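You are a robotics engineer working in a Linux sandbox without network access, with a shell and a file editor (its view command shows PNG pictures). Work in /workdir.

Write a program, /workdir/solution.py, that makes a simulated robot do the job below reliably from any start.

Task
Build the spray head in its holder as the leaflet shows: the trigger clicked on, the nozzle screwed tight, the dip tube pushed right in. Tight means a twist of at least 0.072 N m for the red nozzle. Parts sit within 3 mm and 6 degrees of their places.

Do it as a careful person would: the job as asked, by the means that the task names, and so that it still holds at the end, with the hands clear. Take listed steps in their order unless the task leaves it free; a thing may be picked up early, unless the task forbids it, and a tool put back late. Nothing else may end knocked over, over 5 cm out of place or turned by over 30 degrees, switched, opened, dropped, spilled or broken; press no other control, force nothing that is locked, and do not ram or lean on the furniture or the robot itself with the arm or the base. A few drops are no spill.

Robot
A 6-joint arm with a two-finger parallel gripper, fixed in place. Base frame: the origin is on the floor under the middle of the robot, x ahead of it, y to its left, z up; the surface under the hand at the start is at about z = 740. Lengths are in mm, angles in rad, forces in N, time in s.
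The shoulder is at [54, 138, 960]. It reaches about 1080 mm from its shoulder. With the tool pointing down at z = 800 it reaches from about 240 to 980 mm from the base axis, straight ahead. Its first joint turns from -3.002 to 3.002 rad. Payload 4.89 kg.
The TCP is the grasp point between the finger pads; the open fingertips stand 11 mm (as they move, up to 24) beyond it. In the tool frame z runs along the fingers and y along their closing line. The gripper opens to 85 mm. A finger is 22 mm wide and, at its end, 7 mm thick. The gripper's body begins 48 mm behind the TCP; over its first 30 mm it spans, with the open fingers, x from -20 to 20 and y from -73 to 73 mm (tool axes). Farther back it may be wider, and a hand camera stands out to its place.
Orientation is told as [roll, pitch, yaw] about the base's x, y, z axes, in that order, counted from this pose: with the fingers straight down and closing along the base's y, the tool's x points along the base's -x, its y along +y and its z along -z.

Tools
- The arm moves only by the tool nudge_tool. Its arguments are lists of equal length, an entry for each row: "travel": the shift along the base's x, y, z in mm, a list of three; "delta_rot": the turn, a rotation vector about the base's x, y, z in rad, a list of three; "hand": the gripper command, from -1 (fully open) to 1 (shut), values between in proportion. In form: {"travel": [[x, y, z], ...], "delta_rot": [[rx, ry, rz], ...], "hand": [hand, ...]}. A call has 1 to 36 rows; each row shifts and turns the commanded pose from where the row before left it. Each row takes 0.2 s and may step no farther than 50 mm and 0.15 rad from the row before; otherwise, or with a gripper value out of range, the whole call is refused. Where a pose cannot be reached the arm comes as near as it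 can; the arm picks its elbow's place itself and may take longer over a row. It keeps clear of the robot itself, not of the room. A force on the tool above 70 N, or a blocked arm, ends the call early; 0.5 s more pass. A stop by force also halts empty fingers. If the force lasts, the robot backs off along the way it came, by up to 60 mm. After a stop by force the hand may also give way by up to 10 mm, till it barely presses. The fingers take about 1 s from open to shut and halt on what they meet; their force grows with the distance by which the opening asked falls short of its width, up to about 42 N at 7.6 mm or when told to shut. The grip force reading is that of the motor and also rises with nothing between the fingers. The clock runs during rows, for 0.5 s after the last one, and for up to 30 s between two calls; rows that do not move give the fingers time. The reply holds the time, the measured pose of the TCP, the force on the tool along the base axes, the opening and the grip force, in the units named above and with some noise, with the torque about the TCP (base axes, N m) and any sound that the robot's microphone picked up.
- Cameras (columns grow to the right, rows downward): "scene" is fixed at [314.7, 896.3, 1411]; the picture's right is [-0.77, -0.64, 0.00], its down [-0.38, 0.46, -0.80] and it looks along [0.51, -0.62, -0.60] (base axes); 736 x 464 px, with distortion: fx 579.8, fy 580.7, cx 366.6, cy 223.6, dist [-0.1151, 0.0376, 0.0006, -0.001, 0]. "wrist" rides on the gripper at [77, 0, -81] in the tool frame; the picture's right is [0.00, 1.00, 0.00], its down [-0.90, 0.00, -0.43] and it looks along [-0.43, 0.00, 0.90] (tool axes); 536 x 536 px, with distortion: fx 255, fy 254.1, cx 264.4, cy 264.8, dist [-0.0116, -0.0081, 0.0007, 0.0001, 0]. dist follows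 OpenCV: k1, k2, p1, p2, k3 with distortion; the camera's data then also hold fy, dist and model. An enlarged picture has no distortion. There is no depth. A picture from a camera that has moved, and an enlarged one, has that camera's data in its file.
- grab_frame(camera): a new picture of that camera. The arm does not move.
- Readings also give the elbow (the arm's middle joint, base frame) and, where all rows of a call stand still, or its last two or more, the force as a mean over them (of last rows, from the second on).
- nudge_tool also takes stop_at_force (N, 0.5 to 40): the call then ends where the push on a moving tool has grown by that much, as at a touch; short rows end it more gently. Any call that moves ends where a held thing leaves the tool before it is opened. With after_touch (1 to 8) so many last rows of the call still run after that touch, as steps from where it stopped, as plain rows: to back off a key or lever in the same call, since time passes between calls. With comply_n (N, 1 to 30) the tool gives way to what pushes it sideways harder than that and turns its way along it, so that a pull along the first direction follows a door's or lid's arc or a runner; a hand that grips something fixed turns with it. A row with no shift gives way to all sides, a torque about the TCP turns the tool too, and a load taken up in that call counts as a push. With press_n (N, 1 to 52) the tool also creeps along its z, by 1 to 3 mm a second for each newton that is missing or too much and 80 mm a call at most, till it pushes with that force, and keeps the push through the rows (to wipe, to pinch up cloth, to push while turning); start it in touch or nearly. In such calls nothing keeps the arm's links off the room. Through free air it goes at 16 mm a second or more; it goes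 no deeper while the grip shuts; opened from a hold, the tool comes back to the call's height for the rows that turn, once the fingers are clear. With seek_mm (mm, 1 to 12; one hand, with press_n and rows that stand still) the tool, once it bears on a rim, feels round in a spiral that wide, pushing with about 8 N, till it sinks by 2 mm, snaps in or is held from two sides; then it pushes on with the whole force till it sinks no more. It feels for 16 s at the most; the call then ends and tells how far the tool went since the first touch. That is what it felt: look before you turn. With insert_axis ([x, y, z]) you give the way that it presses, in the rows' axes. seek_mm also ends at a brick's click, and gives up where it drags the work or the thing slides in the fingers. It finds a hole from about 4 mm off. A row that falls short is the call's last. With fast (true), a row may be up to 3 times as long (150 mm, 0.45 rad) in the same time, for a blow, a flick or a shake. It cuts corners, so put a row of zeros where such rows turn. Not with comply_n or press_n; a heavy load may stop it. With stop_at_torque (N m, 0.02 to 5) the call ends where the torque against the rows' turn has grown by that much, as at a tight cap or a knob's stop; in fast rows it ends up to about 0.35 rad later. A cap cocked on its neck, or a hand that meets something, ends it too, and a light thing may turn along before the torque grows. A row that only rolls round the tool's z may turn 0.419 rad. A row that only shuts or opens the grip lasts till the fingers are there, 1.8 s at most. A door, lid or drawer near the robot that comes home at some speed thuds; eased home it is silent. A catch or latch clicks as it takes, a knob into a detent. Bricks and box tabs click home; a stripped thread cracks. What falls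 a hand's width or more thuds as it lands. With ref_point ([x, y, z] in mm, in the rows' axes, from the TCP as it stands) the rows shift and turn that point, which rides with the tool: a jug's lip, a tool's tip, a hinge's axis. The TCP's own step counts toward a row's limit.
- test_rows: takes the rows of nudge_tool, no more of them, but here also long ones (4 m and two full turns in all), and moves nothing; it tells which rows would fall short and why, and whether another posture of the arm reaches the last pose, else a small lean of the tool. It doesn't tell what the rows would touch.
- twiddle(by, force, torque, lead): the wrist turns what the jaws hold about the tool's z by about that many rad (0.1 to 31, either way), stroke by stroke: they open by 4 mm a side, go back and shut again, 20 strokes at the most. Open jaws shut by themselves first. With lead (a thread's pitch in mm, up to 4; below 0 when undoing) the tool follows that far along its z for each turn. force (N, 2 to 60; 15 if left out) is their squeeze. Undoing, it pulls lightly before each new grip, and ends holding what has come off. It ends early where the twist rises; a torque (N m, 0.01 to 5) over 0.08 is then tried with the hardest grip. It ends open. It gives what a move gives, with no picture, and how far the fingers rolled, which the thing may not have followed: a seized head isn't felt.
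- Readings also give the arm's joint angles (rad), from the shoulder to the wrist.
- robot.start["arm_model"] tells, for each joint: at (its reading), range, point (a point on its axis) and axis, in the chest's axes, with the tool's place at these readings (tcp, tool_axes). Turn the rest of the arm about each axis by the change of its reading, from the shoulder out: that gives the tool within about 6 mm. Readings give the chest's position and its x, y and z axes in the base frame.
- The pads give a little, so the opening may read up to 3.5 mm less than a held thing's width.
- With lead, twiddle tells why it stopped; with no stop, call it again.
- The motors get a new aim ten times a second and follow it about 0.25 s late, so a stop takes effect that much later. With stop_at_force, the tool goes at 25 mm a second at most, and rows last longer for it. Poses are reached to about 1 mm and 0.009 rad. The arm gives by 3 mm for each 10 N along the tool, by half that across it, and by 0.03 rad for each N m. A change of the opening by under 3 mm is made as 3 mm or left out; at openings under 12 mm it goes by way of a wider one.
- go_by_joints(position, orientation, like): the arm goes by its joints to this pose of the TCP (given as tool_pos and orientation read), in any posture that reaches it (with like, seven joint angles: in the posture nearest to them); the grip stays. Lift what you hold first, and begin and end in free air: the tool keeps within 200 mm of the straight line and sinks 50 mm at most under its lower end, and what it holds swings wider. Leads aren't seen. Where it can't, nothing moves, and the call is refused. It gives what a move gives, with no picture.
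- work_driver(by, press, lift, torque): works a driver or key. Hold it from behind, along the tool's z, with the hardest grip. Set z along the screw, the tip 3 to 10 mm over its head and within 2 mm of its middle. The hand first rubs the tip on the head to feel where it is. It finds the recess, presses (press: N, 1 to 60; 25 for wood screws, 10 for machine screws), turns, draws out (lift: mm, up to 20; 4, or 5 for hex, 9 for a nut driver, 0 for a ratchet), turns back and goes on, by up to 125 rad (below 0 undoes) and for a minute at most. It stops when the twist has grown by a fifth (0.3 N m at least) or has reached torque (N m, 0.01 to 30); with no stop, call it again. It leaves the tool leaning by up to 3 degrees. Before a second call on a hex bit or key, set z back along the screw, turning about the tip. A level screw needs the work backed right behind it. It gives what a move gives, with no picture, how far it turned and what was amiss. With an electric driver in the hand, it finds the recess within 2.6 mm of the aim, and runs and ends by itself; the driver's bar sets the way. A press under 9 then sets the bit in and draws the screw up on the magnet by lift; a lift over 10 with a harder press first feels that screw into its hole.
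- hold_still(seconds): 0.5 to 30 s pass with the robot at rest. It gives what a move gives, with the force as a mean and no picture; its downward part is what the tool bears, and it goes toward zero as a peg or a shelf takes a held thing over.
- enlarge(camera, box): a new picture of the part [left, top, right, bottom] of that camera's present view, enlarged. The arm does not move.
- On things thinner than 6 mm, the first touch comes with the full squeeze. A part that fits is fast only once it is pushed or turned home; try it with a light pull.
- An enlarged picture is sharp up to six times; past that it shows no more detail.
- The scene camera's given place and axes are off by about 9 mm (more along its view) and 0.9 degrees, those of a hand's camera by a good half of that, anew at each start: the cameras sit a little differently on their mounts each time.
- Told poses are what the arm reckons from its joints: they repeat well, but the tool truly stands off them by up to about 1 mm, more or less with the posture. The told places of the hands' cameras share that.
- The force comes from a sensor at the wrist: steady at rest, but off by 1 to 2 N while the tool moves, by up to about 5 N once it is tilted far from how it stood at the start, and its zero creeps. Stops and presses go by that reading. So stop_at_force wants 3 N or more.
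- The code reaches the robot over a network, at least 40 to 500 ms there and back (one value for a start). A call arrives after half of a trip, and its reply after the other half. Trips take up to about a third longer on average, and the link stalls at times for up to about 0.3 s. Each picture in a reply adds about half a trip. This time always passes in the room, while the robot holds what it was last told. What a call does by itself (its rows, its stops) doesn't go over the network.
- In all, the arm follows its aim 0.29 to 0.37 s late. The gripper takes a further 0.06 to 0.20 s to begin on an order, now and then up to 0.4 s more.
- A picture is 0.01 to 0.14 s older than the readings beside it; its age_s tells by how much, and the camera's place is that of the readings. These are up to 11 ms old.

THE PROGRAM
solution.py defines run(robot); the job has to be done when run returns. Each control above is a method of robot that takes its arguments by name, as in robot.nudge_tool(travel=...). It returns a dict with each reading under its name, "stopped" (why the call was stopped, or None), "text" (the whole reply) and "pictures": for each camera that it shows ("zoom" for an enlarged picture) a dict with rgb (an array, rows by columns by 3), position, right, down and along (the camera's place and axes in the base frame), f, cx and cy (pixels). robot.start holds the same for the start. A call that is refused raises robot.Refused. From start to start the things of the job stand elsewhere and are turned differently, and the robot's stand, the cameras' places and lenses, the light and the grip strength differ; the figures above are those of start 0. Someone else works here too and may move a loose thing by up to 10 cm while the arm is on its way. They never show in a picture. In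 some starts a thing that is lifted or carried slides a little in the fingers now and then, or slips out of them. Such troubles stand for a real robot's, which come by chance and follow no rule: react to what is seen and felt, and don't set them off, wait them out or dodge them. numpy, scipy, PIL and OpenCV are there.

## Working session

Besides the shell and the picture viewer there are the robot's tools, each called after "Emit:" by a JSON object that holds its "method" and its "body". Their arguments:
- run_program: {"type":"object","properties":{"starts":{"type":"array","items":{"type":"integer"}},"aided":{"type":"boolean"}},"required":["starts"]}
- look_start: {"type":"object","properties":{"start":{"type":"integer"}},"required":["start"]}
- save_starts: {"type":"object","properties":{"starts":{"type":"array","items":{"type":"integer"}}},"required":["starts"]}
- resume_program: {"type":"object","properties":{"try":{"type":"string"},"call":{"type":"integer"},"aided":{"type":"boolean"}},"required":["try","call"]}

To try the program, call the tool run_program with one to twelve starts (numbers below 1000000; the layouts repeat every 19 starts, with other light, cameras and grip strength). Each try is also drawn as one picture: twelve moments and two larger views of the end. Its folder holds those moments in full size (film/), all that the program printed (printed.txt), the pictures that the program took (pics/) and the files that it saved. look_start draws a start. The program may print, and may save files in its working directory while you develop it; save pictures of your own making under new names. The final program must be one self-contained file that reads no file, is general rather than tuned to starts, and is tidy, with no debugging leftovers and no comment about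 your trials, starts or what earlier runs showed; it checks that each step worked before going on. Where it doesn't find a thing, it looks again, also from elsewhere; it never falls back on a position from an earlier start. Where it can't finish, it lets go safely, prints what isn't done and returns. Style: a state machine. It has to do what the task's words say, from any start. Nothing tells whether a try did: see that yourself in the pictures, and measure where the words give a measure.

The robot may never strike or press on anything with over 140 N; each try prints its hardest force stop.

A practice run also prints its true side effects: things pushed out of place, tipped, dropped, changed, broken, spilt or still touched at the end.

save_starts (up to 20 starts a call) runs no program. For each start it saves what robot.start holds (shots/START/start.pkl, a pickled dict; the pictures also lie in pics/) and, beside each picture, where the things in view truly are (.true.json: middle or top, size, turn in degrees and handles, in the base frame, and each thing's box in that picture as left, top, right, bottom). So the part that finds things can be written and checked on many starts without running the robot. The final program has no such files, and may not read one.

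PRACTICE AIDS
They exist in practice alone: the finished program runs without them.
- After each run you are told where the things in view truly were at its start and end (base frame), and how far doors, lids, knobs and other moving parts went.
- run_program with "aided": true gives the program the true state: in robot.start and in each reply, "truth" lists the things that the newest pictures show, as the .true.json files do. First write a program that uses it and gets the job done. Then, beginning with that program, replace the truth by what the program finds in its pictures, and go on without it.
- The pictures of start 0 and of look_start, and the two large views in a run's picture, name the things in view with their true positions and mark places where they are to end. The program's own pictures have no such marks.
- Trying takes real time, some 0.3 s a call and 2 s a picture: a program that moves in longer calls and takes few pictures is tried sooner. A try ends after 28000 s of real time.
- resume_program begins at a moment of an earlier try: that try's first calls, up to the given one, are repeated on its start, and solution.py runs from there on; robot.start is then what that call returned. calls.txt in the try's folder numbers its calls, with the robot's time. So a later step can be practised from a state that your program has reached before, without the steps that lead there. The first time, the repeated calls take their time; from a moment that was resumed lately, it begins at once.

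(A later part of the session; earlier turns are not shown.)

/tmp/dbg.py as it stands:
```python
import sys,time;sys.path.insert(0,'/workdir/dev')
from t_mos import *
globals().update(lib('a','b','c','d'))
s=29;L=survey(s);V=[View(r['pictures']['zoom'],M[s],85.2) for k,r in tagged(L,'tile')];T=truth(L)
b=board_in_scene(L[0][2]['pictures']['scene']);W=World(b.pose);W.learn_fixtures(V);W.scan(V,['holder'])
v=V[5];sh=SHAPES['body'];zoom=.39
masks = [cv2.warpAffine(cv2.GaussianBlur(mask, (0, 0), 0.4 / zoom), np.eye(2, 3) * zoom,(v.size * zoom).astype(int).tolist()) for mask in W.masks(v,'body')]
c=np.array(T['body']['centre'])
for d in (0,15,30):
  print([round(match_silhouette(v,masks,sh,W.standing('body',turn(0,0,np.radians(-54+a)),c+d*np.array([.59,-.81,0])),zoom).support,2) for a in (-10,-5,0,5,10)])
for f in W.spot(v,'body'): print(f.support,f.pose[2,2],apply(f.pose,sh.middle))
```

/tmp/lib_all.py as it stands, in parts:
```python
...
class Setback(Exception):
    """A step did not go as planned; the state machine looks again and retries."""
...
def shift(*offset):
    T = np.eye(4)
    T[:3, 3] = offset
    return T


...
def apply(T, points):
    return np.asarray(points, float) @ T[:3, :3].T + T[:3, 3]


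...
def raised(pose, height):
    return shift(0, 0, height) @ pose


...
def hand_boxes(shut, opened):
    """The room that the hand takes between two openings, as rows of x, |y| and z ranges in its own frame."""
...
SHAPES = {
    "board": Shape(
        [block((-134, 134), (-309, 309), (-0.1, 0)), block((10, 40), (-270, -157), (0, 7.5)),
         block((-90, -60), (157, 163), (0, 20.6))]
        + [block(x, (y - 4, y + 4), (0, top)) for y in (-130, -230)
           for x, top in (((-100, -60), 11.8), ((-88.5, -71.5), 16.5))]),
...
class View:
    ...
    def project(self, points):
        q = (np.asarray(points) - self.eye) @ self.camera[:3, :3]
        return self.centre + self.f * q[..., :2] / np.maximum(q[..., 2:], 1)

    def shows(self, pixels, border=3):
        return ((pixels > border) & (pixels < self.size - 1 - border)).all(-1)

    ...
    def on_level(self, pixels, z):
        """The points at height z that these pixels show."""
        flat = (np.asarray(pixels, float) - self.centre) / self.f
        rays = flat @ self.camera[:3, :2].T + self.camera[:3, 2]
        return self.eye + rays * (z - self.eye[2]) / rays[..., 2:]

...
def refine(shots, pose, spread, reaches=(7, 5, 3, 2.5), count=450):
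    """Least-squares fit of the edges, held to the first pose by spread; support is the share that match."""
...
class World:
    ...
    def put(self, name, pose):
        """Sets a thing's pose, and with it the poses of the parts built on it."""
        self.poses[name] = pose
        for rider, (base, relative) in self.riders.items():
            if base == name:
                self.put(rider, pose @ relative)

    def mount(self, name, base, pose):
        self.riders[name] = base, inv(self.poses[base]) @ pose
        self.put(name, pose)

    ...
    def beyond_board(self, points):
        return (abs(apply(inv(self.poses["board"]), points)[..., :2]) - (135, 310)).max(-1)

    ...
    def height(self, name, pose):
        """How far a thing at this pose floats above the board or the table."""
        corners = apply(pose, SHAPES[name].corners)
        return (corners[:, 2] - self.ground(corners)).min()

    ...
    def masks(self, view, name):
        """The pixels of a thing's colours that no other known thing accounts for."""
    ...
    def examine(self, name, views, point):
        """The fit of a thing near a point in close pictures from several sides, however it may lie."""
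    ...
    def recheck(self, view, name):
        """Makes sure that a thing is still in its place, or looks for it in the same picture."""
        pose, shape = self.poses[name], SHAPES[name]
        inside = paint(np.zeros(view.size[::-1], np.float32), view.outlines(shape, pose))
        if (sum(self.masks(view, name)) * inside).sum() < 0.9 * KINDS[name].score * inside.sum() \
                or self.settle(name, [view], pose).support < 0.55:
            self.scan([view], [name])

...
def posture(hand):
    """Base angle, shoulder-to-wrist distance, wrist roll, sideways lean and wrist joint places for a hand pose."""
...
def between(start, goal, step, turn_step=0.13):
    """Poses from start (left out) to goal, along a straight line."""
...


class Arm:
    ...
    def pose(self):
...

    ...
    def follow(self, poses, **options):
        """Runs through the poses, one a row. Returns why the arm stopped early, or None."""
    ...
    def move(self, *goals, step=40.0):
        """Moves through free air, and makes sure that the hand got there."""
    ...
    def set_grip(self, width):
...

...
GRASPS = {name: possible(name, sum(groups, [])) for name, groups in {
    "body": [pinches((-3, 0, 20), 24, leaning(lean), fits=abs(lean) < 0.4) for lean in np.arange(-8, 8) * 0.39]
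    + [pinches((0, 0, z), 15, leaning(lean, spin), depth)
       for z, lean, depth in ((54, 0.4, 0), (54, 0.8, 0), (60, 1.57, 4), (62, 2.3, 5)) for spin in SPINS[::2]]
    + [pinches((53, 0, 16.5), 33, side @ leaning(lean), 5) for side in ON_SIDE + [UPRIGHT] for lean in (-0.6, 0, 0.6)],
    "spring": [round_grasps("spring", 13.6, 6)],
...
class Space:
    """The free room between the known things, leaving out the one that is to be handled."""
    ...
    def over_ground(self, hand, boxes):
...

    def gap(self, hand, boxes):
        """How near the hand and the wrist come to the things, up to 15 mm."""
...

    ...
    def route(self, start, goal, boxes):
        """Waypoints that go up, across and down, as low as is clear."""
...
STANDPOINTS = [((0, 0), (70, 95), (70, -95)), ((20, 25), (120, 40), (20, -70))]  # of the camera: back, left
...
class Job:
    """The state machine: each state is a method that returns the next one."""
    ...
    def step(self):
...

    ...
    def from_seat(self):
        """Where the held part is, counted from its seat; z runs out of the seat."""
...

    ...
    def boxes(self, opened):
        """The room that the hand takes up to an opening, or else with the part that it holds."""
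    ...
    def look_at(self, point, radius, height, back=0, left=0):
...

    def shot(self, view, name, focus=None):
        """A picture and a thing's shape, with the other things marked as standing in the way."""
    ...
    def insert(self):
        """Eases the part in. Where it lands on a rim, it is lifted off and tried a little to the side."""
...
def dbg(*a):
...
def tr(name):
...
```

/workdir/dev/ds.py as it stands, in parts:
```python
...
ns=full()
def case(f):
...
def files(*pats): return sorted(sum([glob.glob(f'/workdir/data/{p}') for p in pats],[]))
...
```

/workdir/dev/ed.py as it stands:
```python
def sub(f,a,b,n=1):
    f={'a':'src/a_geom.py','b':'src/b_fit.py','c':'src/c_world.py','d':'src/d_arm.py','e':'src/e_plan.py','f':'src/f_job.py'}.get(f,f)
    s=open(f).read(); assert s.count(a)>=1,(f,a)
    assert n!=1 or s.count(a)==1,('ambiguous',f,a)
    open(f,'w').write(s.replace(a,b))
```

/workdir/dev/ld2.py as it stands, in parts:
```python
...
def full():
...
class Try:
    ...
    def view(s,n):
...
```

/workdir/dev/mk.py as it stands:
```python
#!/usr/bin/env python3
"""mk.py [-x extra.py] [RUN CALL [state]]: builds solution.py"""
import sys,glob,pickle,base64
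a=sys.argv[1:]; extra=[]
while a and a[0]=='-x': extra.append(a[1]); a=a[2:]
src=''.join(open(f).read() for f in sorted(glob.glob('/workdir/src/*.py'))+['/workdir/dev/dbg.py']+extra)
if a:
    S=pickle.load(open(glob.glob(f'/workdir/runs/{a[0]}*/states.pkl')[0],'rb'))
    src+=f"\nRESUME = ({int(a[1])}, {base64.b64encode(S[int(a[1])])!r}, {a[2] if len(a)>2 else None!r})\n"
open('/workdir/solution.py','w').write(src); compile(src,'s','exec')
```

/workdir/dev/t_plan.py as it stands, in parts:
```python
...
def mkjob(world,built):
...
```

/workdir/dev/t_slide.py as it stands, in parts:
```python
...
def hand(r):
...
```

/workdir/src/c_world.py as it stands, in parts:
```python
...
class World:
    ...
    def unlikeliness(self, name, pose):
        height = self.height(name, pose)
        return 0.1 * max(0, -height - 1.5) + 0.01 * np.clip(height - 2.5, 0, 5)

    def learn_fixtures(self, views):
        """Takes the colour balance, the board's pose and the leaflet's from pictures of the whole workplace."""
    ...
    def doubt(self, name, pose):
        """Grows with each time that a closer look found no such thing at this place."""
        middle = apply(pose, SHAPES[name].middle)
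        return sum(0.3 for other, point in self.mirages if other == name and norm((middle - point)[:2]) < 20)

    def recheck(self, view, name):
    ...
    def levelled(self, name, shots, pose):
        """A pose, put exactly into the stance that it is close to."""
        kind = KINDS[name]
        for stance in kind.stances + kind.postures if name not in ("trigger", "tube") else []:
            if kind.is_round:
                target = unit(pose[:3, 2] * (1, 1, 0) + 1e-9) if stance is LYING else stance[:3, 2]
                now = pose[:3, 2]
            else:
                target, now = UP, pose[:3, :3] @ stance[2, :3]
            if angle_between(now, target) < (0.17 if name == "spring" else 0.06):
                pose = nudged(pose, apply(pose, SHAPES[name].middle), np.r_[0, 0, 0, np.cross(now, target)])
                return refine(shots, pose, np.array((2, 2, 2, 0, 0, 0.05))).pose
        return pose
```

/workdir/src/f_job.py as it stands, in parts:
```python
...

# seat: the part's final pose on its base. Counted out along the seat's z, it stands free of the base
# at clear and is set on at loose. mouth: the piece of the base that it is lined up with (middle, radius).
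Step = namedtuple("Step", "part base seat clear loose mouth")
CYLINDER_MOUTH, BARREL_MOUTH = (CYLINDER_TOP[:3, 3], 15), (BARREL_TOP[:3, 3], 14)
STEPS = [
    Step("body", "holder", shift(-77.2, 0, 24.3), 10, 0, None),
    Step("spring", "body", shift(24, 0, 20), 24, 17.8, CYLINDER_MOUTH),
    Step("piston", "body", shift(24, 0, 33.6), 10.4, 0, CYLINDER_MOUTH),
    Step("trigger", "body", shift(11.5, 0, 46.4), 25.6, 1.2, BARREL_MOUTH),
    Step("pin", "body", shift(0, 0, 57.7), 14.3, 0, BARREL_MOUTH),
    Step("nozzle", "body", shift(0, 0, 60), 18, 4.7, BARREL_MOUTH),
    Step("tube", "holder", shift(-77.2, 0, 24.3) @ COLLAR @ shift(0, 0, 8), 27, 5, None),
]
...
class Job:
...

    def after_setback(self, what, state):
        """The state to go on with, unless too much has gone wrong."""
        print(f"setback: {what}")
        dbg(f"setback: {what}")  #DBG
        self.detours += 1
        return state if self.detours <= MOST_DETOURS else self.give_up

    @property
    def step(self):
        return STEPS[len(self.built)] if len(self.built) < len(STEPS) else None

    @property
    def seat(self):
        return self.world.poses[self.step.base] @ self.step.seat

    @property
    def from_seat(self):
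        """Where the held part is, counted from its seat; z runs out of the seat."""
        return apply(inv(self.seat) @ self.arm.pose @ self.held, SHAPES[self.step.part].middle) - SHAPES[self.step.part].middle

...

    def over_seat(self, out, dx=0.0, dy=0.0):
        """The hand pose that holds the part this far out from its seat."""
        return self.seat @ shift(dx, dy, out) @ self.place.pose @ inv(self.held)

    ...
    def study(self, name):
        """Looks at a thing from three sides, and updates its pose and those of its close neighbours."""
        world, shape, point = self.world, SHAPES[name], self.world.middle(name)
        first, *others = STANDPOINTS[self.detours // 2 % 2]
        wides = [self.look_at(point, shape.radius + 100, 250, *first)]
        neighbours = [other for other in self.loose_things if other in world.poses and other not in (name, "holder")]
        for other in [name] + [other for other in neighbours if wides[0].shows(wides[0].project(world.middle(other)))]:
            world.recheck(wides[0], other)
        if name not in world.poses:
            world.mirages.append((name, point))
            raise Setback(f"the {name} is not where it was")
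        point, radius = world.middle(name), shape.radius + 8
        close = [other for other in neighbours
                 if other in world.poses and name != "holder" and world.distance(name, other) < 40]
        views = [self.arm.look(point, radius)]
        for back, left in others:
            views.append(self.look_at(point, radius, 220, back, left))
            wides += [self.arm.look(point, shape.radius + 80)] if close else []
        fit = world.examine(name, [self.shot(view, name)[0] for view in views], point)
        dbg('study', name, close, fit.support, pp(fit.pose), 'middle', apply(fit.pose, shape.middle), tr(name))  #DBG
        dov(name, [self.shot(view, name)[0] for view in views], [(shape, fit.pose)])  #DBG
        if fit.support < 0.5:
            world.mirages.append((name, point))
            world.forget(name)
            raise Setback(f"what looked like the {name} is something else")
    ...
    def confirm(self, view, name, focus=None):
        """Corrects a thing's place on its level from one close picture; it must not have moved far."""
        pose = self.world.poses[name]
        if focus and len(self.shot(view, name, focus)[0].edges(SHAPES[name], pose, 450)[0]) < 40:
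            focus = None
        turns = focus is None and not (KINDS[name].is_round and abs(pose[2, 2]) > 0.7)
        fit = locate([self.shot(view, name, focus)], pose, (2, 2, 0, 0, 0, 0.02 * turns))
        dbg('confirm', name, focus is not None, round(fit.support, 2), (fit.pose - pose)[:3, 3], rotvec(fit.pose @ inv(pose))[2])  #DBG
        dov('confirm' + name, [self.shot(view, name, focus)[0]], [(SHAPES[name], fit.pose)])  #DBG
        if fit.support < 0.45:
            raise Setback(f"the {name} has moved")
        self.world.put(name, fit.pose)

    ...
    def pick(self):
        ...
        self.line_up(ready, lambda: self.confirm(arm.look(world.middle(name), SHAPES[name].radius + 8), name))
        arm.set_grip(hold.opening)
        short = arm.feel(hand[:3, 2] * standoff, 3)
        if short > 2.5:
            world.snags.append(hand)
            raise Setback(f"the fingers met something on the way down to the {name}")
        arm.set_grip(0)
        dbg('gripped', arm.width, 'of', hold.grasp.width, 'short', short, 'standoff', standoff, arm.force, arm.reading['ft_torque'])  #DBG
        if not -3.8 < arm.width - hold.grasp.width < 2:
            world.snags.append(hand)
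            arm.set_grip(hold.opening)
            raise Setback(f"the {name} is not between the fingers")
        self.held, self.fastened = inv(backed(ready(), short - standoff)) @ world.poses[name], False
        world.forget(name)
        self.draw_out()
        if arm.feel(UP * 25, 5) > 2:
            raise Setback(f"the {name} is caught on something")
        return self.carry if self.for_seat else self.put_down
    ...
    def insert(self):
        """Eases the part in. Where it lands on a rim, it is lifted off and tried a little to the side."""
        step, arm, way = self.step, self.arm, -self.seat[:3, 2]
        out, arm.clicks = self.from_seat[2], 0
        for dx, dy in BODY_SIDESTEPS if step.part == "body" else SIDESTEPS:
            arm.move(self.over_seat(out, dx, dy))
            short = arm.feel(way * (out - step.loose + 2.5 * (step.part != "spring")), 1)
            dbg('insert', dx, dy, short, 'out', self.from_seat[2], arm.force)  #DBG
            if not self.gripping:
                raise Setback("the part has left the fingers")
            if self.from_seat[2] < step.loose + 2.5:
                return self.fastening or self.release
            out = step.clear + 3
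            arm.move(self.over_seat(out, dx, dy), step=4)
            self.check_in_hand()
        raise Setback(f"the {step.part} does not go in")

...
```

```bash
cd /workdir; cat dev/ld2.py; ls runs/025_start64/pics | sed -n 1,400p | grep zoom.png | tr '\n' ' ' | cut -c1-600; grep "scan spring\|study spring" runs/025_start64/debug.txt | sed -n 5,22p | cut -c1-200
```

```text
import pickle,glob,sys,os,numpy as np,cv2
def full():
    ns={}
    src=''.join(open(f).read() for f in sorted(glob.glob('/workdir/src/*.py'))+['/workdir/dev/dbg.py'])
    open('/tmp/lib_all.py','w').write(src)
    exec(compile(src,'/tmp/lib_all.py','exec'),ns); return ns
class Try:
    def __init__(s,ns,run):
        s.ns=ns; s.dir=glob.glob(f'/workdir/runs/{run}')[0]
        s.L=pickle.load(open(s.dir+'/log.pkl','rb')); s.S=pickle.load(open(s.dir+'/states.pkl','rb'))
        s.off=min(s.S)
        pics=sorted(glob.glob(s.dir+'/pics/*_zoom.png'),key=lambda f:int(os.path.basename(f).split('_')[0]))
        en=[k for k,x in enumerate(s.L) if 'zoom' in x[2]['pictures'] and k>0]
        s.files=dict(zip(en[::-1],pics[::-1]))
    def job(s,n):
        name,data,reading=pickle.loads(s.S[n]); job=object.__new__(s.ns['Job']); job.__dict__.update(s.ns['_revive'](data)); job.arm.reading=reading
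        s.mount=job.arm.mount
        return job
    def rec(s,n):
        r=s.L[n-s.off][2]
        if 'zoom' in r['pictures'] and 'rgb' not in r['pictures']['zoom']:
            r=dict(r,pictures=dict(zoom=dict(r['pictures']['zoom'],rgb=cv2.imread(s.files[n-s.off])[...,::-1].copy())))
        return r
    def view(s,n):
        w=[x[2]['width'] for x in s.L[:n-s.off+1] if 'width' in x[2]][-1]
        return s.ns['View'](s.rec(n)['pictures']['zoom'],s.mount,w)
    def truth(s,n,name):
        for x in s.L[:n-s.off+1][::-1]:
            for t in x[2].get('truth') or []:
                if t['name'].split()[-1]==name: return t
def draw(v,items,box=None,k=1,count=600):
    im=np.ascontiguousarray(v.rgb)
    x0,y0,x1,y1=box or (0,0,*v.size)
    im=cv2.resize(im[y0:y1,x0:x1],None,fx=k,fy=k,interpolation=cv2.INTER_CUBIC)
    for it in items:
        px=v.edges(it[0],it[1],count)[1] if not isinstance(it,np.ndarray) else v.project(it)
        for u,w in px: cv2.circle(im,(int(round((u-x0+.5)*k-.5)),int(round((w-y0+.5)*k-.5))),1 if k>1 else 0,(255,255,0),-1)
    return im[...,::-1]
002_zoom.png 004_zoom.png 008_zoom.png 010_zoom.png 013_zoom.png 015_zoom.png 017_zoom.png 020_zoom.png 023_zoom.png 024_zoom.png 026_zoom.png 028_zoom.png 031_zoom.png 032_zoom.png 034_zoom.png 036_zoom.png 040_zoom.png 042_zoom.png 062_zoom.png 063_zoom.png 065_zoom.png 067_zoom.png 071_zoom.png 078_zoom.png 089_zoom.png 090_zoom.png 093_zoom.png 095_zoom.png 097_zoom.png 098_zoom.png 101_zoom.png 103_zoom.png 107_zoom.png 114_zoom.png 118_zoom.png 119_zoom.png 121_zoom.png 122_zoom.png 134_zoom.png 136_zoom.png 138_zoom.png 140_zoom.png 141_zoom.png 144_zoom.png 146_zoom.png 149_zoom.png 15
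[155]   scan spring ['0.53+0.45@[567. 871.]', '0.53+0.49@[567. 871.]', '0.41+0.57@[532. 871.]', '0.41+0.69@[531. 870.]', '0.41+0.51@[531. 869.]'] TRUE [777.0, 402.0, 764.0] yaw 78.0 tilt 0
[160] study spring [] 0.184 [530.09 867.65 774.78] x->135.1 z[0.278 0.834 0.476] middle [531.98 873.33 778.02] TRUE [777.0, 402.0, 764.0] yaw 78.0 tilt 0
[173]   scan spring ['0.57+0.77@[572. 717.]', '0.57+0.71@[574. 717.]', '0.44+0.77@[806. 440.]', '0.44+0.75@[806. 440.]', '0.41+0.49@[575. 719.]'] TRUE [777.0, 402.0, 764.0] yaw 78.0 tilt 0
[175]   scan spring ['0.55+0.39@[488. 676.]', '0.55+0.30@[488. 676.]', '0.50+0.26@[492. 671.]', '0.50+0.26@[492. 671.]', '0.48+0.84@[570. 868.]'] TRUE [777.0, 402.0, 764.0] yaw 78.0 tilt 0
[180] study spring [] 0.238 [577.89 869.9  743.89] x->142.1 z[-0.854 -0.285  0.435] middle [572.08 867.96 746.85] TRUE [777.0, 402.0, 764.0] yaw 78.0 tilt 0
[193]   scan spring ['0.54+0.65@[580. 222.]', '0.54+0.71@[580. 222.]', '0.49+0.71@[572. 222.]', '0.49+0.66@[572. 221.]', '0.47+0.70@[572. 221.]'] TRUE [777.0, 402.0, 764.0] yaw 78.0 tilt 0
[195]   scan spring ['0.46+0.86@[537. 250.]', '0.46+0.85@[537. 251.]', '0.43+0.47@[538. 250.]', '0.43+0.57@[539. 250.]', '0.43+0.56@[541. 224.]'] TRUE [777.0, 402.0, 764.0] yaw 78.0 tilt 0
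[200] study spring [] 0.186 [540.15 247.95 746.14] x->-42.2 z[ 0.281 -0.421 -0.863] middle [542.07 245.09 740.27] TRUE [777.0, 402.0, 764.0] yaw 78.0 tilt 0
[213]   scan spring ['0.45+0.53@[580. 807.]', '0.45+0.04@[559. 716.]', '0.45+0.03@[559. 716.]', '0.45+0.65@[580. 811.]', '0.45+0.78@[580. 811.]'] TRUE [777.0, 402.0, 764.0] yaw 78.0 tilt 0
[215]   scan spring ['0.30+0.04@[529. 773.]', '0.30+0.06@[529. 773.]', '0.29+0.04@[527. 776.]', '0.29+0.05@[531. 776.]', '0.29+0.06@[530. 773.]'] TRUE [777.0, 402.0, 764.0] yaw 78.0 tilt 0
[228]   scan spring ['0.56+0.95@[572. 717.]', '0.56+0.76@[574. 717.]', '0.45+0.56@[575. 719.]', '0.41+0.68@[806. 440.]', '0.41+0.70@[809. 437.]'] TRUE [777.0, 402.0, 764.0] yaw 78.0 tilt 0
[230]   scan spring ['0.55+0.23@[492. 673.]', '0.55+0.24@[492. 672.]', '0.54+0.31@[492. 672.]', '0.54+0.35@[492. 671.]', '0.44+0.29@[491. 674.]'] TRUE [777.0, 402.0, 764.0] yaw 78.0 tilt 0
[243]   scan spring ['0.55+0.70@[579. 222.]', '0.55+0.60@[579. 222.]', '0.48+0.78@[537. 769.]', '0.48+0.79@[537. 769.]', '0.45+0.85@[537. 769.]'] TRUE [777.0, 402.0, 764.0] yaw 78.0 tilt 0
[245]   scan spring ['0.38+0.54@[564. 864.]', '0.38+0.54@[563. 864.]', '0.36+0.56@[538. 866.]', '0.36+0.57@[538. 865.]', '0.35+0.62@[536. 865.]'] TRUE [777.0, 402.0, 764.0] yaw 78.0 tilt 0
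[250] study spring [] 0.303 [559.41 874.8  747.72] x->169.5 z[-0.182 -0.983  0.   ] middle [558.18 868.12 747.72] TRUE [777.0, 402.0, 764.0] yaw 78.0 tilt 0
[263]   scan spring ['0.78+0.77@[785. 402.]', '0.45+0.01@[526. 722.]', '0.45+0.06@[524. 724.]', '0.42+0.08@[530. 326.]', '0.42+0.09@[530. 326.]'] TRUE [777.0, 402.0, 764.0] yaw 78.0 tilt 0
[265]   scan spring [] TRUE [777.0, 402.0, 764.0] yaw 78.0 tilt 0
[278]   scan spring ['0.43+0.65@[804. 441.]', '0.43+0.70@[806. 440.]', '0.38+0.38@[581. 335.]', '0.38+0.41@[582. 335.]', '0.36+0.60@[812. 441.]'] TRUE [777.0, 402.0, 764.0] yaw 78.0 tilt 0
```

```bash
cd /workdir; cat > /tmp/t5.py <<'E'
import sys; sys.path.insert(0,'/workdir/dev')
from ld2 import *
ns=full(); globals().update(ns)
T=Try(ns,'025_start64'); ims=[]
for st,n in ((137,140),(137,149),(263,265)):
    st=max(k for k in T.S if k<=n-1)
    job=T.job(st)
    while T.L[n][0]!='enlarge': n-=1
    v=T.view(n); m=(np.dstack([sum(job.world.masks(v,'spring'))]*3)*255).clip(0,255).astype(np.uint8)
    u,w=v.project(np.array([777,402,764.])).astype(int); print(n,u,w)
    u=np.clip(u,100,436); w=np.clip(w,100,436)
    ims.append(cv2.resize(np.vstack([v.rgb[w-100:w+100,u-100:u+100],m[w-100:w+100,u-100:u+100]]),None,fx=2,fy=2))
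cv2.imwrite('/tmp/a.jpg',np.hstack(ims)[...,::-1])
E
python3 /tmp/t5.py
```

```text
140 265 273
149 -447 -468
265 271 258
```

View /tmp/a.jpg

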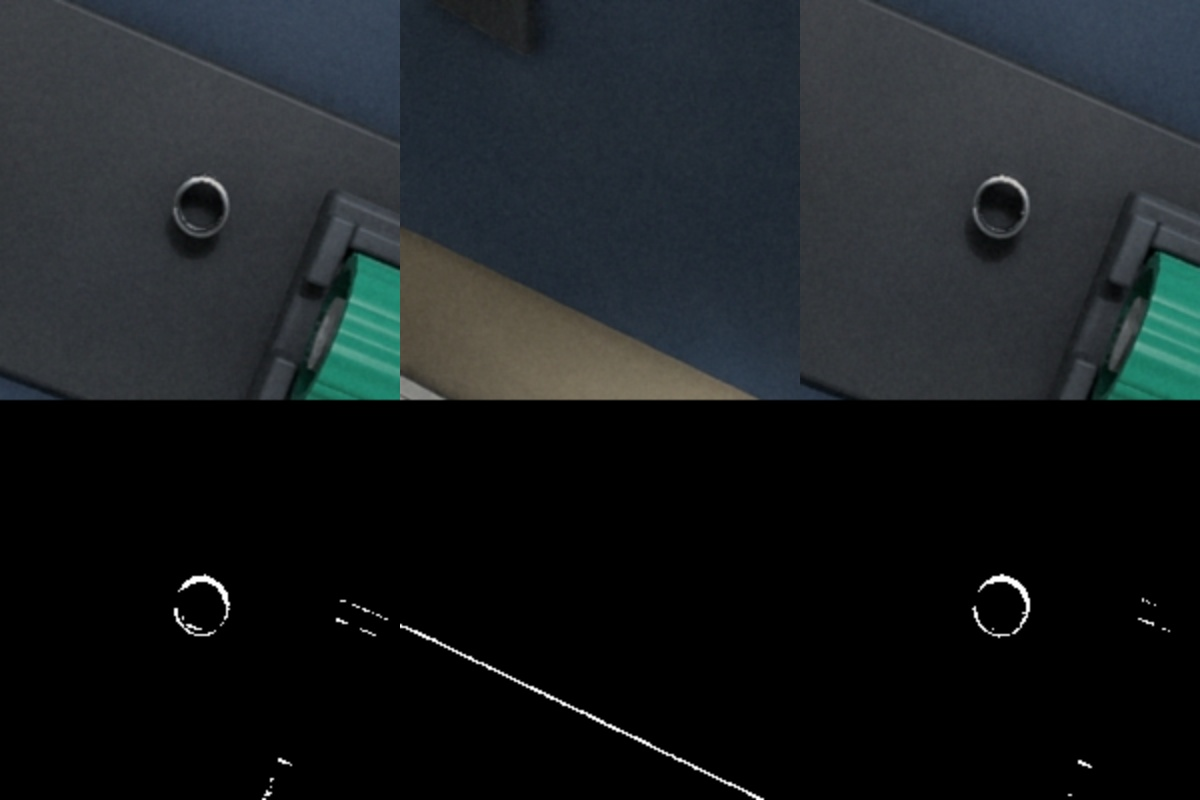

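```bash
cd /workdir; grep "scan body\|scan holder" runs/025_start60/debug.txt | head -4 | cut -c1-220; awk '/HOOK dropped piston/{f=1} /STATE find trigger/{f=0} f' runs/025_start60/debug.txt | grep -v "examine\|line up\|confirm\|stopped\|STATE" | cut -c1-210
```

```text
[17]   scan holder ['0.88+0.74@[593. 321.]', '0.86+0.44@[593. 318.]', '0.84+0.73@[593. 321.]', '0.83+0.43@[594. 316.]'] TRUE [590.0, 320.0, 772.0] yaw -90.0 tilt 0
[17]   scan body [] TRUE [584.0, 638.0, 785.0] yaw 101.0 tilt 0
[30]   scan body ['0.92+0.79@[587. 639.]', '0.81+0.78@[588. 641.]', '0.77+0.58@[609. 649.]', '0.74+0.48@[578. 634.]', '0.64+0.45@[566. 636.]'] TRUE [584.0, 638.0, 785.0] yaw 101.0 tilt 0
[85]   scan body ['0.84+0.86@[658. 439.]', '0.55+0.46@[673. 439.]', '0.54+0.49@[687. 446.]', '0.37+0.34@[665. 447.]', '0.32+0.53@[660. 439.]'] TRUE [657.0, 436.0, 764.0] yaw -86.0 tilt 92
[409] HOOK dropped piston 0.97 [590.2 362.6 879.5] 0.0 TRUE [724.0, 322.0, 748.0] yaw -6.0 tilt 90
[409] setback: the part has left the fingers
[417] base 0.61 [-0.04 -0.48 -0.  ] -0.004
[417] AFTER piston 0.499 0.0 [-0.19  0.08] [-3.21] 0.04 False TRUE [724.0, 322.0, 748.0] yaw -6.0 tilt 90 TRUE [590.0, 373.0, 809.0] yaw -90.0 tilt 0
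[423] base 0.585 [0.17 0.4  0.  ] 0.002
[423] AFTER piston 0.503 0.0 [-0.27 -0.84] [-2.36] 0.038 False TRUE [724.0, 322.0, 748.0] yaw -6.0 tilt 90 TRUE [590.0, 373.0, 809.0] yaw -90.0 tilt 0
[423] setback: the piston is not in its place
[425]   scan piston ['0.55+0.85@[726. 322.]', '0.54+0.96@[726. 323.]', '0.51+0.78@[725. 320.]', '0.51+0.72@[721. 320.]', '0.50+0.64@[721. 325.]'] TRUE [724.0, 322.0, 748.0] yaw -6.0 tilt 90
[430] study holder [] 0.768 [592.36 321.3  748.7 ] x->-90.0 z[0. 0. 1.] middle [592.36 321.3  771.6 ] TRUE [590.0, 320.0, 772.0] yaw -90.0 tilt 0
[437] study piston [] 0.689 [726.3  311.16 745.72] x->174.0 z[ 0.104  0.995 -0.   ] middle [727.53 322.89 745.72] TRUE [724.0, 322.0, 748.0] yaw -6.0 tilt 90
[437] plan False 16 6.813 32.6 [727.53 322.89 764.28] x->174.0 z[-0. -0. -1.] 9.819 [586.87 510.77 774.87] x->180.0 z[-0.  0. -1.]
[444] gripped 23.0 of 23.6 short 0.0 standoff 23 [ 1.1 -0.2  0.4] [0.03, 0.12, 0.0]
[450] put down [ 0.32  0.6  -1.62]
[460] study piston [] 0.771 [585.82 501.   755.04] x->-179.7 z[-0.006  1.    -0.   ] middle [585.75 512.8  755.04] TRUE [583.0, 511.0, 757.0] yaw 0.0 tilt 90
[460] plan False 5 4.327 24.2 [585.66 527.05 773.49] x->-89.7 z[ 0.004 -0.707 -0.707] 11.019 [618.75 542.79 774.75] x->-135.0 z[ 0.5    0.5   -0.707]
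[469] gripped 14.7 of 15.2 short 0.0 standoff 23 [-0.5 -0.2  0.2] [0.01, -0.09, 0.06]
[475] put down [-0.52 -0.11  1.28]
[485] study piston [] 0.771 [632.44 556.01 746.71] x->5.8 z[ 0. -0.  1.] middle [632.44 556.01 758.51] TRUE [630.0, 555.0, 761.0] yaw -34.0 tilt 0
[485] plan True 0 6.985 24.2 [632.44 556.01 784.04] x->-147.2 z[-0.  0. -1.] 4.094 [-0.   -0.   37.33] x->-11.0 z[ 0.  0. -1.]
[492] gripped 15.4 of 15.2 short 0.0 standoff 19 [ 0.9 -0.5  0.1] [0.05, 0.07, -0.01]
[494] in hand piston 0.62 [0.24 0.04 0.  ] [-0.02  0.    0.  ]
[494] in hand piston 0.84 [ 1.52  0.03 -2.11] [-0.02 -0.03  0.01]
[497] in hand piston 0.84 [-0.02  0.02 -0.  ] [-0.    0.   -0.03]
[497] in hand piston 0.85 [-0.01 -0.   -0.03] [ 0.   -0.   -0.03]
[503] insert 0 0 6.262 out 3.763 [ 1.2  0.2 -0.1]
[505] in hand piston 0.85 [-0.   -0.02 -0.  ] [ 0.01 -0.   -0.01]
[505] in hand piston 0.86 [ 0.15 -0.02 -0.23] [ 0.01 -0.   -0.01]
[511] insert 0 0.7 6.601 out 3.951 [ 0.2 -0.1  0. ]
[513] in hand piston 0.82 [ 0.    0.02 -0.  ] [-0.   -0.    0.01]
[513] in hand piston 0.82 [ 0.09  0.02 -0.13] [0.   0.   0.01]
[517] insert 0 -0.7 6.102 out 3.55 [ 1.1  0.  -0.3]
[519] in hand piston 0.85 [-0.   -0.04 -0.  ] [ 0.    0.   -0.02]
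[519] in hand piston 0.83 [-0.17 -0.04  0.23] [ 0.01  0.   -0.02]
[523] insert 1 0 5.4 out 2.757 [ 0.7 -0.1 -0.3]
[525] in hand piston 0.85 [-0.    0.01 -0.  ] [-0.    0.    0.02]
[525] in hand piston 0.86 [ 0.19  0.02 -0.26] [-0.    0.    0.02]
[529] insert -1 0 13.2 out 10.649 [ 0.2 -1.1 -0.4]
[531] in hand piston 0.84 [ 0.01  0.01 -0.  ] [ 0. -0. -0.]
[531] in hand piston 0.86 [ 0.14  0.01 -0.18] [ 0.    0.   -0.01]
[537] insert 0 1.4 6.9 out 4.358 [-0.7 -1.2  1.3]
[539] in hand piston 0.85 [-0.01  0.01 -0.  ] [-0.  0.  0.]
[539] in hand piston 0.86 [ 0.09  0.   -0.13] [0. 0. 0.]
[543] insert 0 -1.4 6.102 out 3.45 [ 0.6 -0.4  0.2]
[545] in hand piston 0.87 [-0.   -0.04 -0.  ] [ 0.01 -0.   -0.01]
[545] in hand piston 0.88 [ 0.13 -0.03 -0.18] [ 0.    0.   -0.01]
[549] insert 1.8 0.4 5.896 out 3.26 [1.1 0.1 0.2]
[551] in hand piston 0.84 [-0.    0.04 -0.  ] [-0.    0.   -0.01]
[551] in hand piston 0.85 [ 0.14  0.06 -0.17] [-0.01  0.   -0.01]
[555] insert -1.8 -0.4 13.403 out 10.847 [ 0.6 -1.   0.1]
[557] in hand piston 0.85 [-0.   -0.04 -0.  ] [0.01 0.   0.02]
[557] in hand piston 0.84 [-0.04 -0.03  0.08] [0.   0.   0.01]
[557] setback: the piston does not go in
[565] study holder [] 0.741 [593.07 321.69 748.7 ] x->-90.1 z[ 0. -0.  1.] middle [593.07 321.69 771.6 ] TRUE [590.0, 320.0, 772.0] yaw -90.0 tilt 0
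[566] in hand piston 0.88 [-0.    0.01 -0.  ] [-0.    0.   -0.02]
[566] in hand piston 0.89 [ 0.17  0.01 -0.24] [-0.    0.   -0.02]
[569] in hand piston 0.86 [-0.01  0.02 -0.  ] [-0.   -0.    0.02]
[569] in hand piston 0.86 [ 0.07  0.01 -0.1 ] [0.   0.   0.02]
[575] insert 0 0 6.057 out 3.556 [ 1.  -0.4  0.1]
[577] in hand piston 0.85 [ 0.01  0.01 -0.  ] [0.   0.   0.01]
[577] in hand piston 0.86 [ 0.03 -0.01 -0.03] [0. 0. 0.]
[581] insert 0 0.7 6.4 out 3.858 [ 0.4 -0.8  0.1]
[583] in hand piston 0.86 [-0.   -0.02 -0.  ] [ 0.  0. -0.]
[583] in hand piston 0.85 [ 0.12 -0.03 -0.16] [ 0.  0. -0.]
[587] insert 0 -0.7 5.601 out 3.159 [ 0.4 -0.5  0.1]
[589] in hand piston 0.84 [-0. -0. -0.] [ 0.   -0.   -0.02]
[589] in hand piston 0.85 [ 0.16 -0.03 -0.2 ] [ 0.01  0.   -0.02]
[593] insert 1 0 5.201 out 2.669 [ 1.2 -0.2  0.3]
[595] in hand piston 0.83 [-0. -0. -0.] [-0.    0.   -0.02]
[595] in hand piston 0.86 [ 0.12 -0.02 -0.16] [ 0.    0.   -0.01]
[599] insert -1 0 12.602 out 10.154 [ 0.8 -1.   0.2]
[601] in hand piston 0.84 [-0.  0. -0.] [ 0.   -0.   -0.02]
[601] in hand piston 0.86 [ 0.14 -0.02 -0.19] [ 0.    0.   -0.02]
[605] insert 0 1.4 6.7 out 4.162 [ 0.5 -0.6 -0.2]
[607] in hand piston 0.82 [ 0.   -0.01 -0.  ] [0.   0.   0.01]
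[607] in hand piston 0.82 [ 0.1  -0.01 -0.12] [0.   0.   0.01]
[611] insert 0 -1.4 6.201 out 3.649 [ 0.8 -0.5  0. ]
[613] in hand piston 0.86 [ 0.   -0.01 -0.  ] [-0.   -0.    0.02]
[613] in hand piston 0.84 [ 0.15 -0.02 -0.17] [0.   0.   0.02]
[617] insert 1.8 0.4 5.997 out 3.36 [0.7 0.1 0.2]
[619] in hand piston 0.81 [ 0.    0.02 -0.  ] [-0.    0.   -0.02]
[619] in hand piston 0.83 [ 0.23 -0.   -0.27] [ 0.    0.01 -0.03]
[625] insert -1.8 -0.4 13.302 out 10.841 [ 1.2 -2.3  1.1]
[627] in hand piston 0.85 [-0.01 -0.03 -0.  ] [ 0.01 -0.   -0.01]
[627] in hand piston 0.88 [ 0.22 -0.03 -0.29] [ 0.01  0.   -0.01]
[627] setback: the piston does not go in
[635] study holder [] 0.818 [592.72 321.52 748.7 ] x->-90.0 z[0. 0. 1.] middle [592.72 321.52 771.6 ] TRUE [590.0, 321.0, 772.0] yaw -90.0 tilt 0
[640] put down [ 0.4  -0.29  0.33]
[650] study piston [] 0.71 [544.27 151.24 747.04] x->4.4 z[0. 0. 1.] middle [544.27 151.24 758.84] TRUE [541.0, 151.0, 761.0] yaw -70.0 tilt 0
[650] plan True 0 6.99 24.2 [544.27 151.24 784.37] x->-176.8 z[ 0.  0. -1.] 4.094 [-0.   -0.   37.33] x->-11.0 z[ 0.  0. -1.]
[657] gripped 15.4 of 15.2 short 0.0 standoff 19 [ 0.4 -0.5  0.4] [0.06, 0.01, 0.01]
[659] in hand piston 0.66 [ 0.01  0.13 -0.  ] [-0.    0.   -0.01]
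[659] in hand piston 0.88 [ 1.41  0.03 -2.21] [-0.01 -0.02 -0.02]
[662] in hand piston 0.85 [ 0.02 -0.   -0.  ] [0.   0.   0.03]
[662] in hand piston 0.85 [ 0.02 -0.01 -0.01] [0.   0.   0.04]
[668] insert 0 0 4.036 out 1.534 [ 0.2 -0.5  1.2]
[677] base 0.575 [ 0.91 -0.91 -0.  ] -0.013
[677] AFTER piston 0.62 0.54 [-0.17  0.08] [-0.46] 0.012 False TRUE [590.0, 374.0, 819.0] yaw 4.0 tilt 0 TRUE [590.0, 373.0, 809.0] yaw -91.0 tilt 0
```

```bash
cd /workdir; python3 - <<'E'
import sys; sys.path.insert(0,'dev')
from ed import sub
sub('c','''        """A pose, put exactly into the stance that it is close to."""''','''        """A pose, put exactly into the stance that it is close to, and onto the ground if it is close to that."""''')
sub('c','''                return refine(shots, pose, np.array((2, 2, 2, 0, 0, 0.05))).pose
''','''                height = self.height(name, pose)
                floats = abs(height) > 3.5
                return refine(shots, raised(pose, 0 if floats else -height), np.array((2, 2, 2 * floats, 0, 0, 0.05))).pose
''')
sub('c','''        """Grows with each time that a closer look found no such thing at this place."""
        middle = apply(pose, SHAPES[name].middle)
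        return sum(0.3 for other, point in self.mirages if other == name and norm((middle - point)[:2]) < 20)
''','''        """Grows with the distance from the board, and each time that a closer look found no such thing there."""
        middle = apply(pose, SHAPES[name].middle)
        misses = sum(other == name and norm((middle - point)[:2]) < 20 for other, point in self.mirages)
        return 0.3 * misses + 0.005 * np.clip(self.beyond_board(middle) - 25, 0, 80)
''')
sub('f','''        first, *others = STANDPOINTS[self.detours // 2 % 2]
        wides = [self.look_at(point, shape.radius + 100, 250, *first)]
        neighbours = [other for other in self.loose_things if other in world.poses and other not in (name, "holder")]
        for other in [name] + [other for other in neighbours if wides[0].shows(wides[0].project(world.middle(other)))]:
            world.recheck(wides[0], other)
        if name not in world.poses:
            world.mirages.append((name, point))
            raise Setback(f"the {name} is not where it was")
''','''        pose, standpoints = world.poses[name], STANDPOINTS[self.detours // 2 % 2]
        for first in standpoints:
            wides = [self.look_at(point, shape.radius + 100, 250, *first)]
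            world.put(name, pose)
            world.recheck(wides[0], name)
            if name in world.poses:
                break
        else:
            world.mirages.append((name, point))
            raise Setback(f"the {name} is not where it was")
        neighbours = [other for other in self.loose_things if other in world.poses and other not in (name, "holder")]
        for other in neighbours:
            if wides[0].shows(wides[0].project(world.middle(other))):
                world.recheck(wides[0], other)
''')
sub('f',"        for back, left in others:\n","        for back, left in [standpoint for standpoint in standpoints if standpoint != first]:\n")
sub('f','''# seat: the part's final pose on its base. Counted out along the seat's z, it stands free of the base
# at clear and is set on at loose. mouth: the piece of the base that it is lined up with (middle, radius).
Step = namedtuple("Step", "part base seat clear loose mouth")''','''# seat: the part's final pose on its base. Counted out along the seat's z, it stands free of the base at clear,
# has entered it at entered and is set on at loose. mouth: the piece of the base that it is lined up with.
Step = namedtuple("Step", "part base seat clear entered loose mouth")''')
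sub('f',"shift(-77.2, 0, 24.3), 10, 0, None","shift(-77.2, 0, 24.3), 10, 2.5, 0, None")
sub('f',"24, 17.8, CYL","24, 21, 17.8, CYL")
sub('f',"10.4, 0, CYL","10.4, 6, 0, CYL")
sub('f',"25.6, 1.2, BARREL","25.6, 3.7, 1.2, BARREL")
sub('f',"14.3, 0, BARREL","14.3, 7, 0, BARREL")
sub('f',"18, 4.7, BARREL","18, 7.2, 4.7, BARREL")
sub('f',"27, 5, None","27, 7.5, 5, None")
sub('f',"if self.from_seat[2] < step.loose + 2.5:","if self.from_seat[2] < step.entered:")
sub('f','''    def over_seat(''','''    @property
    def width_as_planned(self):
        return -3.8 < self.arm.width - self.hold.grasp.width < 2

    def over_seat(''')
sub('f',"        if not -3.8 < arm.width - hold.grasp.width < 2:\n","        if not self.width_as_planned:\n")
sub('f','''        if fit.support < 0.45:
            self.slack''','''        if fit.support < 0.45 or not self.width_as_planned:
            self.slack''')
E
cat > dev/hook_drop.py <<'E'


# ---- development only: lets parts go on the way, to practise the recovery
_travel, _drops = Job.travel, {}
DROP_CHANCE = dict(body=0.45, spring=0.5, piston=0.4, trigger=0.7, pin=0.4, nozzle=0.4, tube=0.5)
def _dropping_travel(self, goal):
    name = self.step.part if self.step else None
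    if self.held is not None and self.gripping and self.slack == 0 and name not in _drops and self.for_seat:
        rng = np.random.default_rng(int(abs(self.arm.mount[:3, 3].sum()) * 1e6) + len(self.built) * 7919)
        _drops[name] = 1
        if rng.random() < DROP_CHANCE[name]:
            way = [self.arm.aim] + (Space(self.world).route(self.arm.aim, goal, self.boxes(0)) or [goal])
            poses = [p for a, b in zip(way, way[1:]) for p in between(a, b, 15)]
            share = rng.uniform(0.15, 1.0)
            self.arm.follow(poses[:max(1, round(share * len(poses)))])
            self.arm.set_grip(self.arm.width + 14)
            self.arm.move(raised(self.arm.aim, 40))
            self.arm.set_grip(0)
            dbg('HOOK dropped', name, round(share, 2), self.arm.pose[:3, 3], self.arm.width, tr(name))
            raise Setback("the part has left the fingers")
    return _travel(self, goal)
Job.travel = _dropping_travel
E
cat > /tmp/t4.py <<'E'
import sys; sys.path.insert(0,'/workdir/dev')
from t_plan import *
ns['dbg']=lambda *a:None
for pat in ('body_025s69_149*',):
    f=files(pat)[0]
    name,w,views,wide,t,b=case(f); job=mkjob(w,b)
    point=views[0].on_level(views[0].size/2,apply(w.poses[name],SHAPES[name].middle)[2])
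    fit=w.examine(name,[job.shot(v,name)[0] for v in views],point); w.put(name,fit.pose)
    sp=Space(w,name)
    for k,g in enumerate(GRASPS[name]):
        h=fit.pose@g.hand; a=posture(h); l=np.arccos(g.hand[2,2]*-1)
        if h[2,2]<-0.5 and a.stretch<930: print('  ',k,g.width,'lean in part %.2f hand %.2f'%(l,np.arccos(-h[2,2])),'stretch %.0f roll %.2f side %.2f'%(a.stretch,a.roll,a.sideways),'ground %.1f gap %.1f'%(sp.over_ground(h,hand_boxes(g.width,g.width+5.5)),sp.gap(h,hand_boxes(g.width,g.width+5.5))))
E
python3 /tmp/t4.py; grep -n "STATE plan trigger" runs/025_start61/debug.txt | head -3
```

```text
body 114 6
spring 21 1
piston 21 1
trigger 38 6
pin 21 1
nozzle 21 1
tube 18 8
   90 15 lean in part 1.57 hand 0.61 stretch 919 roll -0.29 side -0.57 ground -3.8 gap 15.0
   91 15 lean in part 1.57 hand 0.61 stretch 919 roll 2.85 side -0.57 ground -3.8 gap 15.0
   104 33 lean in part 1.57 hand 0.68 stretch 867 roll -1.81 side -0.63 ground 1.7 gap 15.0
   105 33 lean in part 1.57 hand 0.68 stretch 867 roll 1.33 side -0.63 ground 1.7 gap 15.0
   106 33 lean in part 1.57 hand 0.23 stretch 901 roll -1.89 side -0.12 ground 6.7 gap 15.0
   107 33 lean in part 1.57 hand 0.23 stretch 901 roll 1.25 side -0.12 ground 6.7 gap 15.0
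232:[370] STATE plan trigger t=786 cpu=166
248:[392] STATE plan trigger t=834 cpu=173
254:[400] STATE plan trigger t=865 cpu=193
```

```bash
cd /workdir; python3 dev/mk.py 025_start61 392
```

```text
(no output)
```

Emit:
{"method": "resume_program", "body": {"try": "025_start61", "call": 392, "aided": true}}

```text
start 61: the program ran to its end; ended at 1531 s after 301 calls; force stops 0; side effects: none; picture: runs/026_start61/film.png
truly, at the start (base frame, mm): spray head holder middle [620.0, 342.0, 772.0], turned 89.0 degrees; pump body middle [713.0, 656.0, 785.0], turned 51.0 degrees; steel spring middle [587.0, 94.0, 756.0], turned -96.0 degrees; blue piston middle [754.0, 179.0, 761.0], turned 113.0 degrees; orange swirl pin middle [506.0, 288.0, 759.0], turned -90.0 degrees; white dip tube middle [517.0, 158.0, 752.0], turned 175.0 degrees; green trigger middle [593.0, 599.0, 757.0], turned 132.0 degrees; red nozzle middle [722.0, 124.0, 760.0], turned 89.0 degrees
truly, at the end (base frame, mm): spray head holder middle [621.0, 342.0, 772.0], turned 89.0 degrees; pump body middle [620.0, 289.0, 809.0], turned 89.0 degrees; blue piston middle [620.0, 288.0, 819.0], turned 146.0 degrees; white dip tube middle [622.0, 390.0, 789.0], turned 89.0 degrees; green trigger middle [620.0, 297.0, 834.0], turned 88.0 degrees; red nozzle middle [619.0, 264.0, 844.0], turned 88.0 degrees; blue work board middle [620.0, 370.0, 755.0], turned -90.0 degrees; leaflet middle [925.0, 454.0, 873.0], turned -98.0 degrees
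setback: the part has left the fingers
setback: the part has left the fingers
done: the spray head is built
```

```bash
cd /workdir; awk '/STATE find pin/{f=1} !f' runs/026_start61/debug.txt | grep -v "examine\|line up\|confirm\|stopped\|STATE\|press" | cut -c1-210; python3 dev/rep.py 026
```

```text
[392] plan False 14 6.508 32.2 [650.76 507.41 780.96] x->162.1 z[-0.022  0.008 -1.   ] 9.85 [586.6  589.73 779.69] x->150.0 z[-0.001  0.001 -1.   ]
[399] gripped 23.0 of 23.2 short 0.0 standoff 23 [-0.2  0.2 -0.4] [-0.03, -0.02, 0.01]
[401]   TEXT heard: thud
[401] setback: the part has left the fingers
[405]   scan trigger ['0.94+0.91@[599. 552.]', '0.93+0.91@[600. 551.]', '0.93+0.91@[600. 551.]', '0.92+0.92@[599. 552.]', '0.77+0.81@[598. 553.]'] TRUE [598.0, 552.0, 756.0] yaw 158.0 tilt 168
[410] study trigger [] 0.822 [619.78 543.64 767.05] x->157.6 z[-0.192  0.076 -0.978] middle [597.9  552.61 756.71] TRUE [598.0, 552.0, 756.0] yaw 158.0 tilt 168
[410] plan False 14 6.48 32.2 [625.97 541.13 780.52] x->157.6 z[-0.01   0.001 -1.   ] 10.09 [586.6  589.73 779.69] x->150.0 z[-0.001  0.001 -1.   ]
[417] gripped 23.0 of 23.2 short 0.0 standoff 23 [-0.2  0.5  0.4] [-0.06, -0.03, 0.0]
[423] put down [-0.39  0.53  1.12]
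[433] study trigger [] 0.857 [579.74 594.19 767.37] x->149.9 z[-0.193  0.108 -0.975] middle [559.12 606.06 757.39] TRUE [559.0, 606.0, 756.0] yaw 150.0 tilt 168
[433] plan False 18 3.997 32.2 [600.38 582.3  776.08] x->149.8 z[-0.665  0.382 -0.641] 7.626 [598.22 576.96 833.08] x->-150.0 z[ 0.651  0.376 -0.66 ]
[442] gripped 23.0 of 23.2 short 0.0 standoff 23 [ 1.2  1.2 -0.2] [-0.02, 0.11, 0.12]
[448] put down [-0.13 -0.03  2.94]
[453]   scan trigger ['0.95+0.95@[590. 571.]', '0.93+1.00@[588. 570.]', '0.90+0.92@[589. 570.]', '0.66+0.50@[600. 577.]', '0.60+0.46@[608. 582.]'] TRUE [588.0, 570.0, 757.0] yaw 30.0 tilt 21
[458] study trigger [] 0.929 [566.68 557.47 751.53] x->30.2 z[0.307 0.181 0.934] middle [588.25 570.06 758.06] TRUE [588.0, 570.0, 757.0] yaw 30.0 tilt 21
[458] plan False 26 6.747 24 [594.12 573.51 775.53] x->-149.7 z[-0.055 -0.033 -0.998] 13.485 [626.46 593.27 773.35] x->-150.0 z[-0.058 -0.033 -0.998]
[465] gripped 15.2 of 15 short 0.0 standoff 23 [0.3 0.1 0.1] [-0.04, 0.03, 0.0]
[471] put down [0.3  0.03 2.35]
[481] study trigger [] 0.864 [599.09 577.31 751.55] x->29.5 z[0.31  0.179 0.934] middle [620.81 589.65 758.03] TRUE [620.0, 589.0, 757.0] yaw 29.0 tilt 21
[481] plan True 0 5.843 32.2 [601.15 578.58 780.17] x->-150.5 z[-0.31  -0.179 -0.934] 3.442 [-8.    0.   27.58] x->-180.0 z[ 0.  0. -1.]
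[488] gripped 23.0 of 23.2 short 0.0 standoff 23 [0.2 0.7 0.2] [-0.09, 0.03, 0.03]
[490] in hand trigger 0.93 [ 0.77  0.2  -0.  ] [ 0.   -0.   -0.01]
[490] in hand trigger 0.92 [0.59 0.2  0.18] [ 0.01 -0.01 -0.01]
[493] in hand trigger 0.88 [-0.08 -0.03  0.  ] [-0.  0. -0.]
[493] in hand trigger 0.86 [-0.22 -0.05  0.07] [-0.  0. -0.]
[499] insert 0 0 2.835 out 1.491 [0.1 0.9 0.7]
[506]   TEXT heard: snap
[516] base 0.831 [0.23 0.58 0.  ] 0.007
[516] AFTER trigger 0.838 0.624 [ 0.16 -0.33] [-0.37] 0.007 True TRUE [620.0, 298.0, 834.0] yaw 88.0 tilt 0 TRUE [620.0, 290.0, 809.0] yaw 89.0 tilt 0
== 026_start61 layout 4 calls 689 t 1523 | put_downs ['trigger', 'trigger', 'trigger', 'trigger', 'tube'] | ['done: the spray head is built']
     [401]   TEXT heard: thud
     [401] setback: the part has left the fingers
     [617] setback: the part has left the fingers
     off: body[-1 0 0] spring[-1 1 0] piston[-1 0 0] trigger[-1 0 0] pin[-1 1 0] nozzle[-1 1 0] tube[0 0 0]
```

```bash
cd /workdir; python3 dev/mk.py -x dev/hook_drop.py
```

```text
(no output)
```

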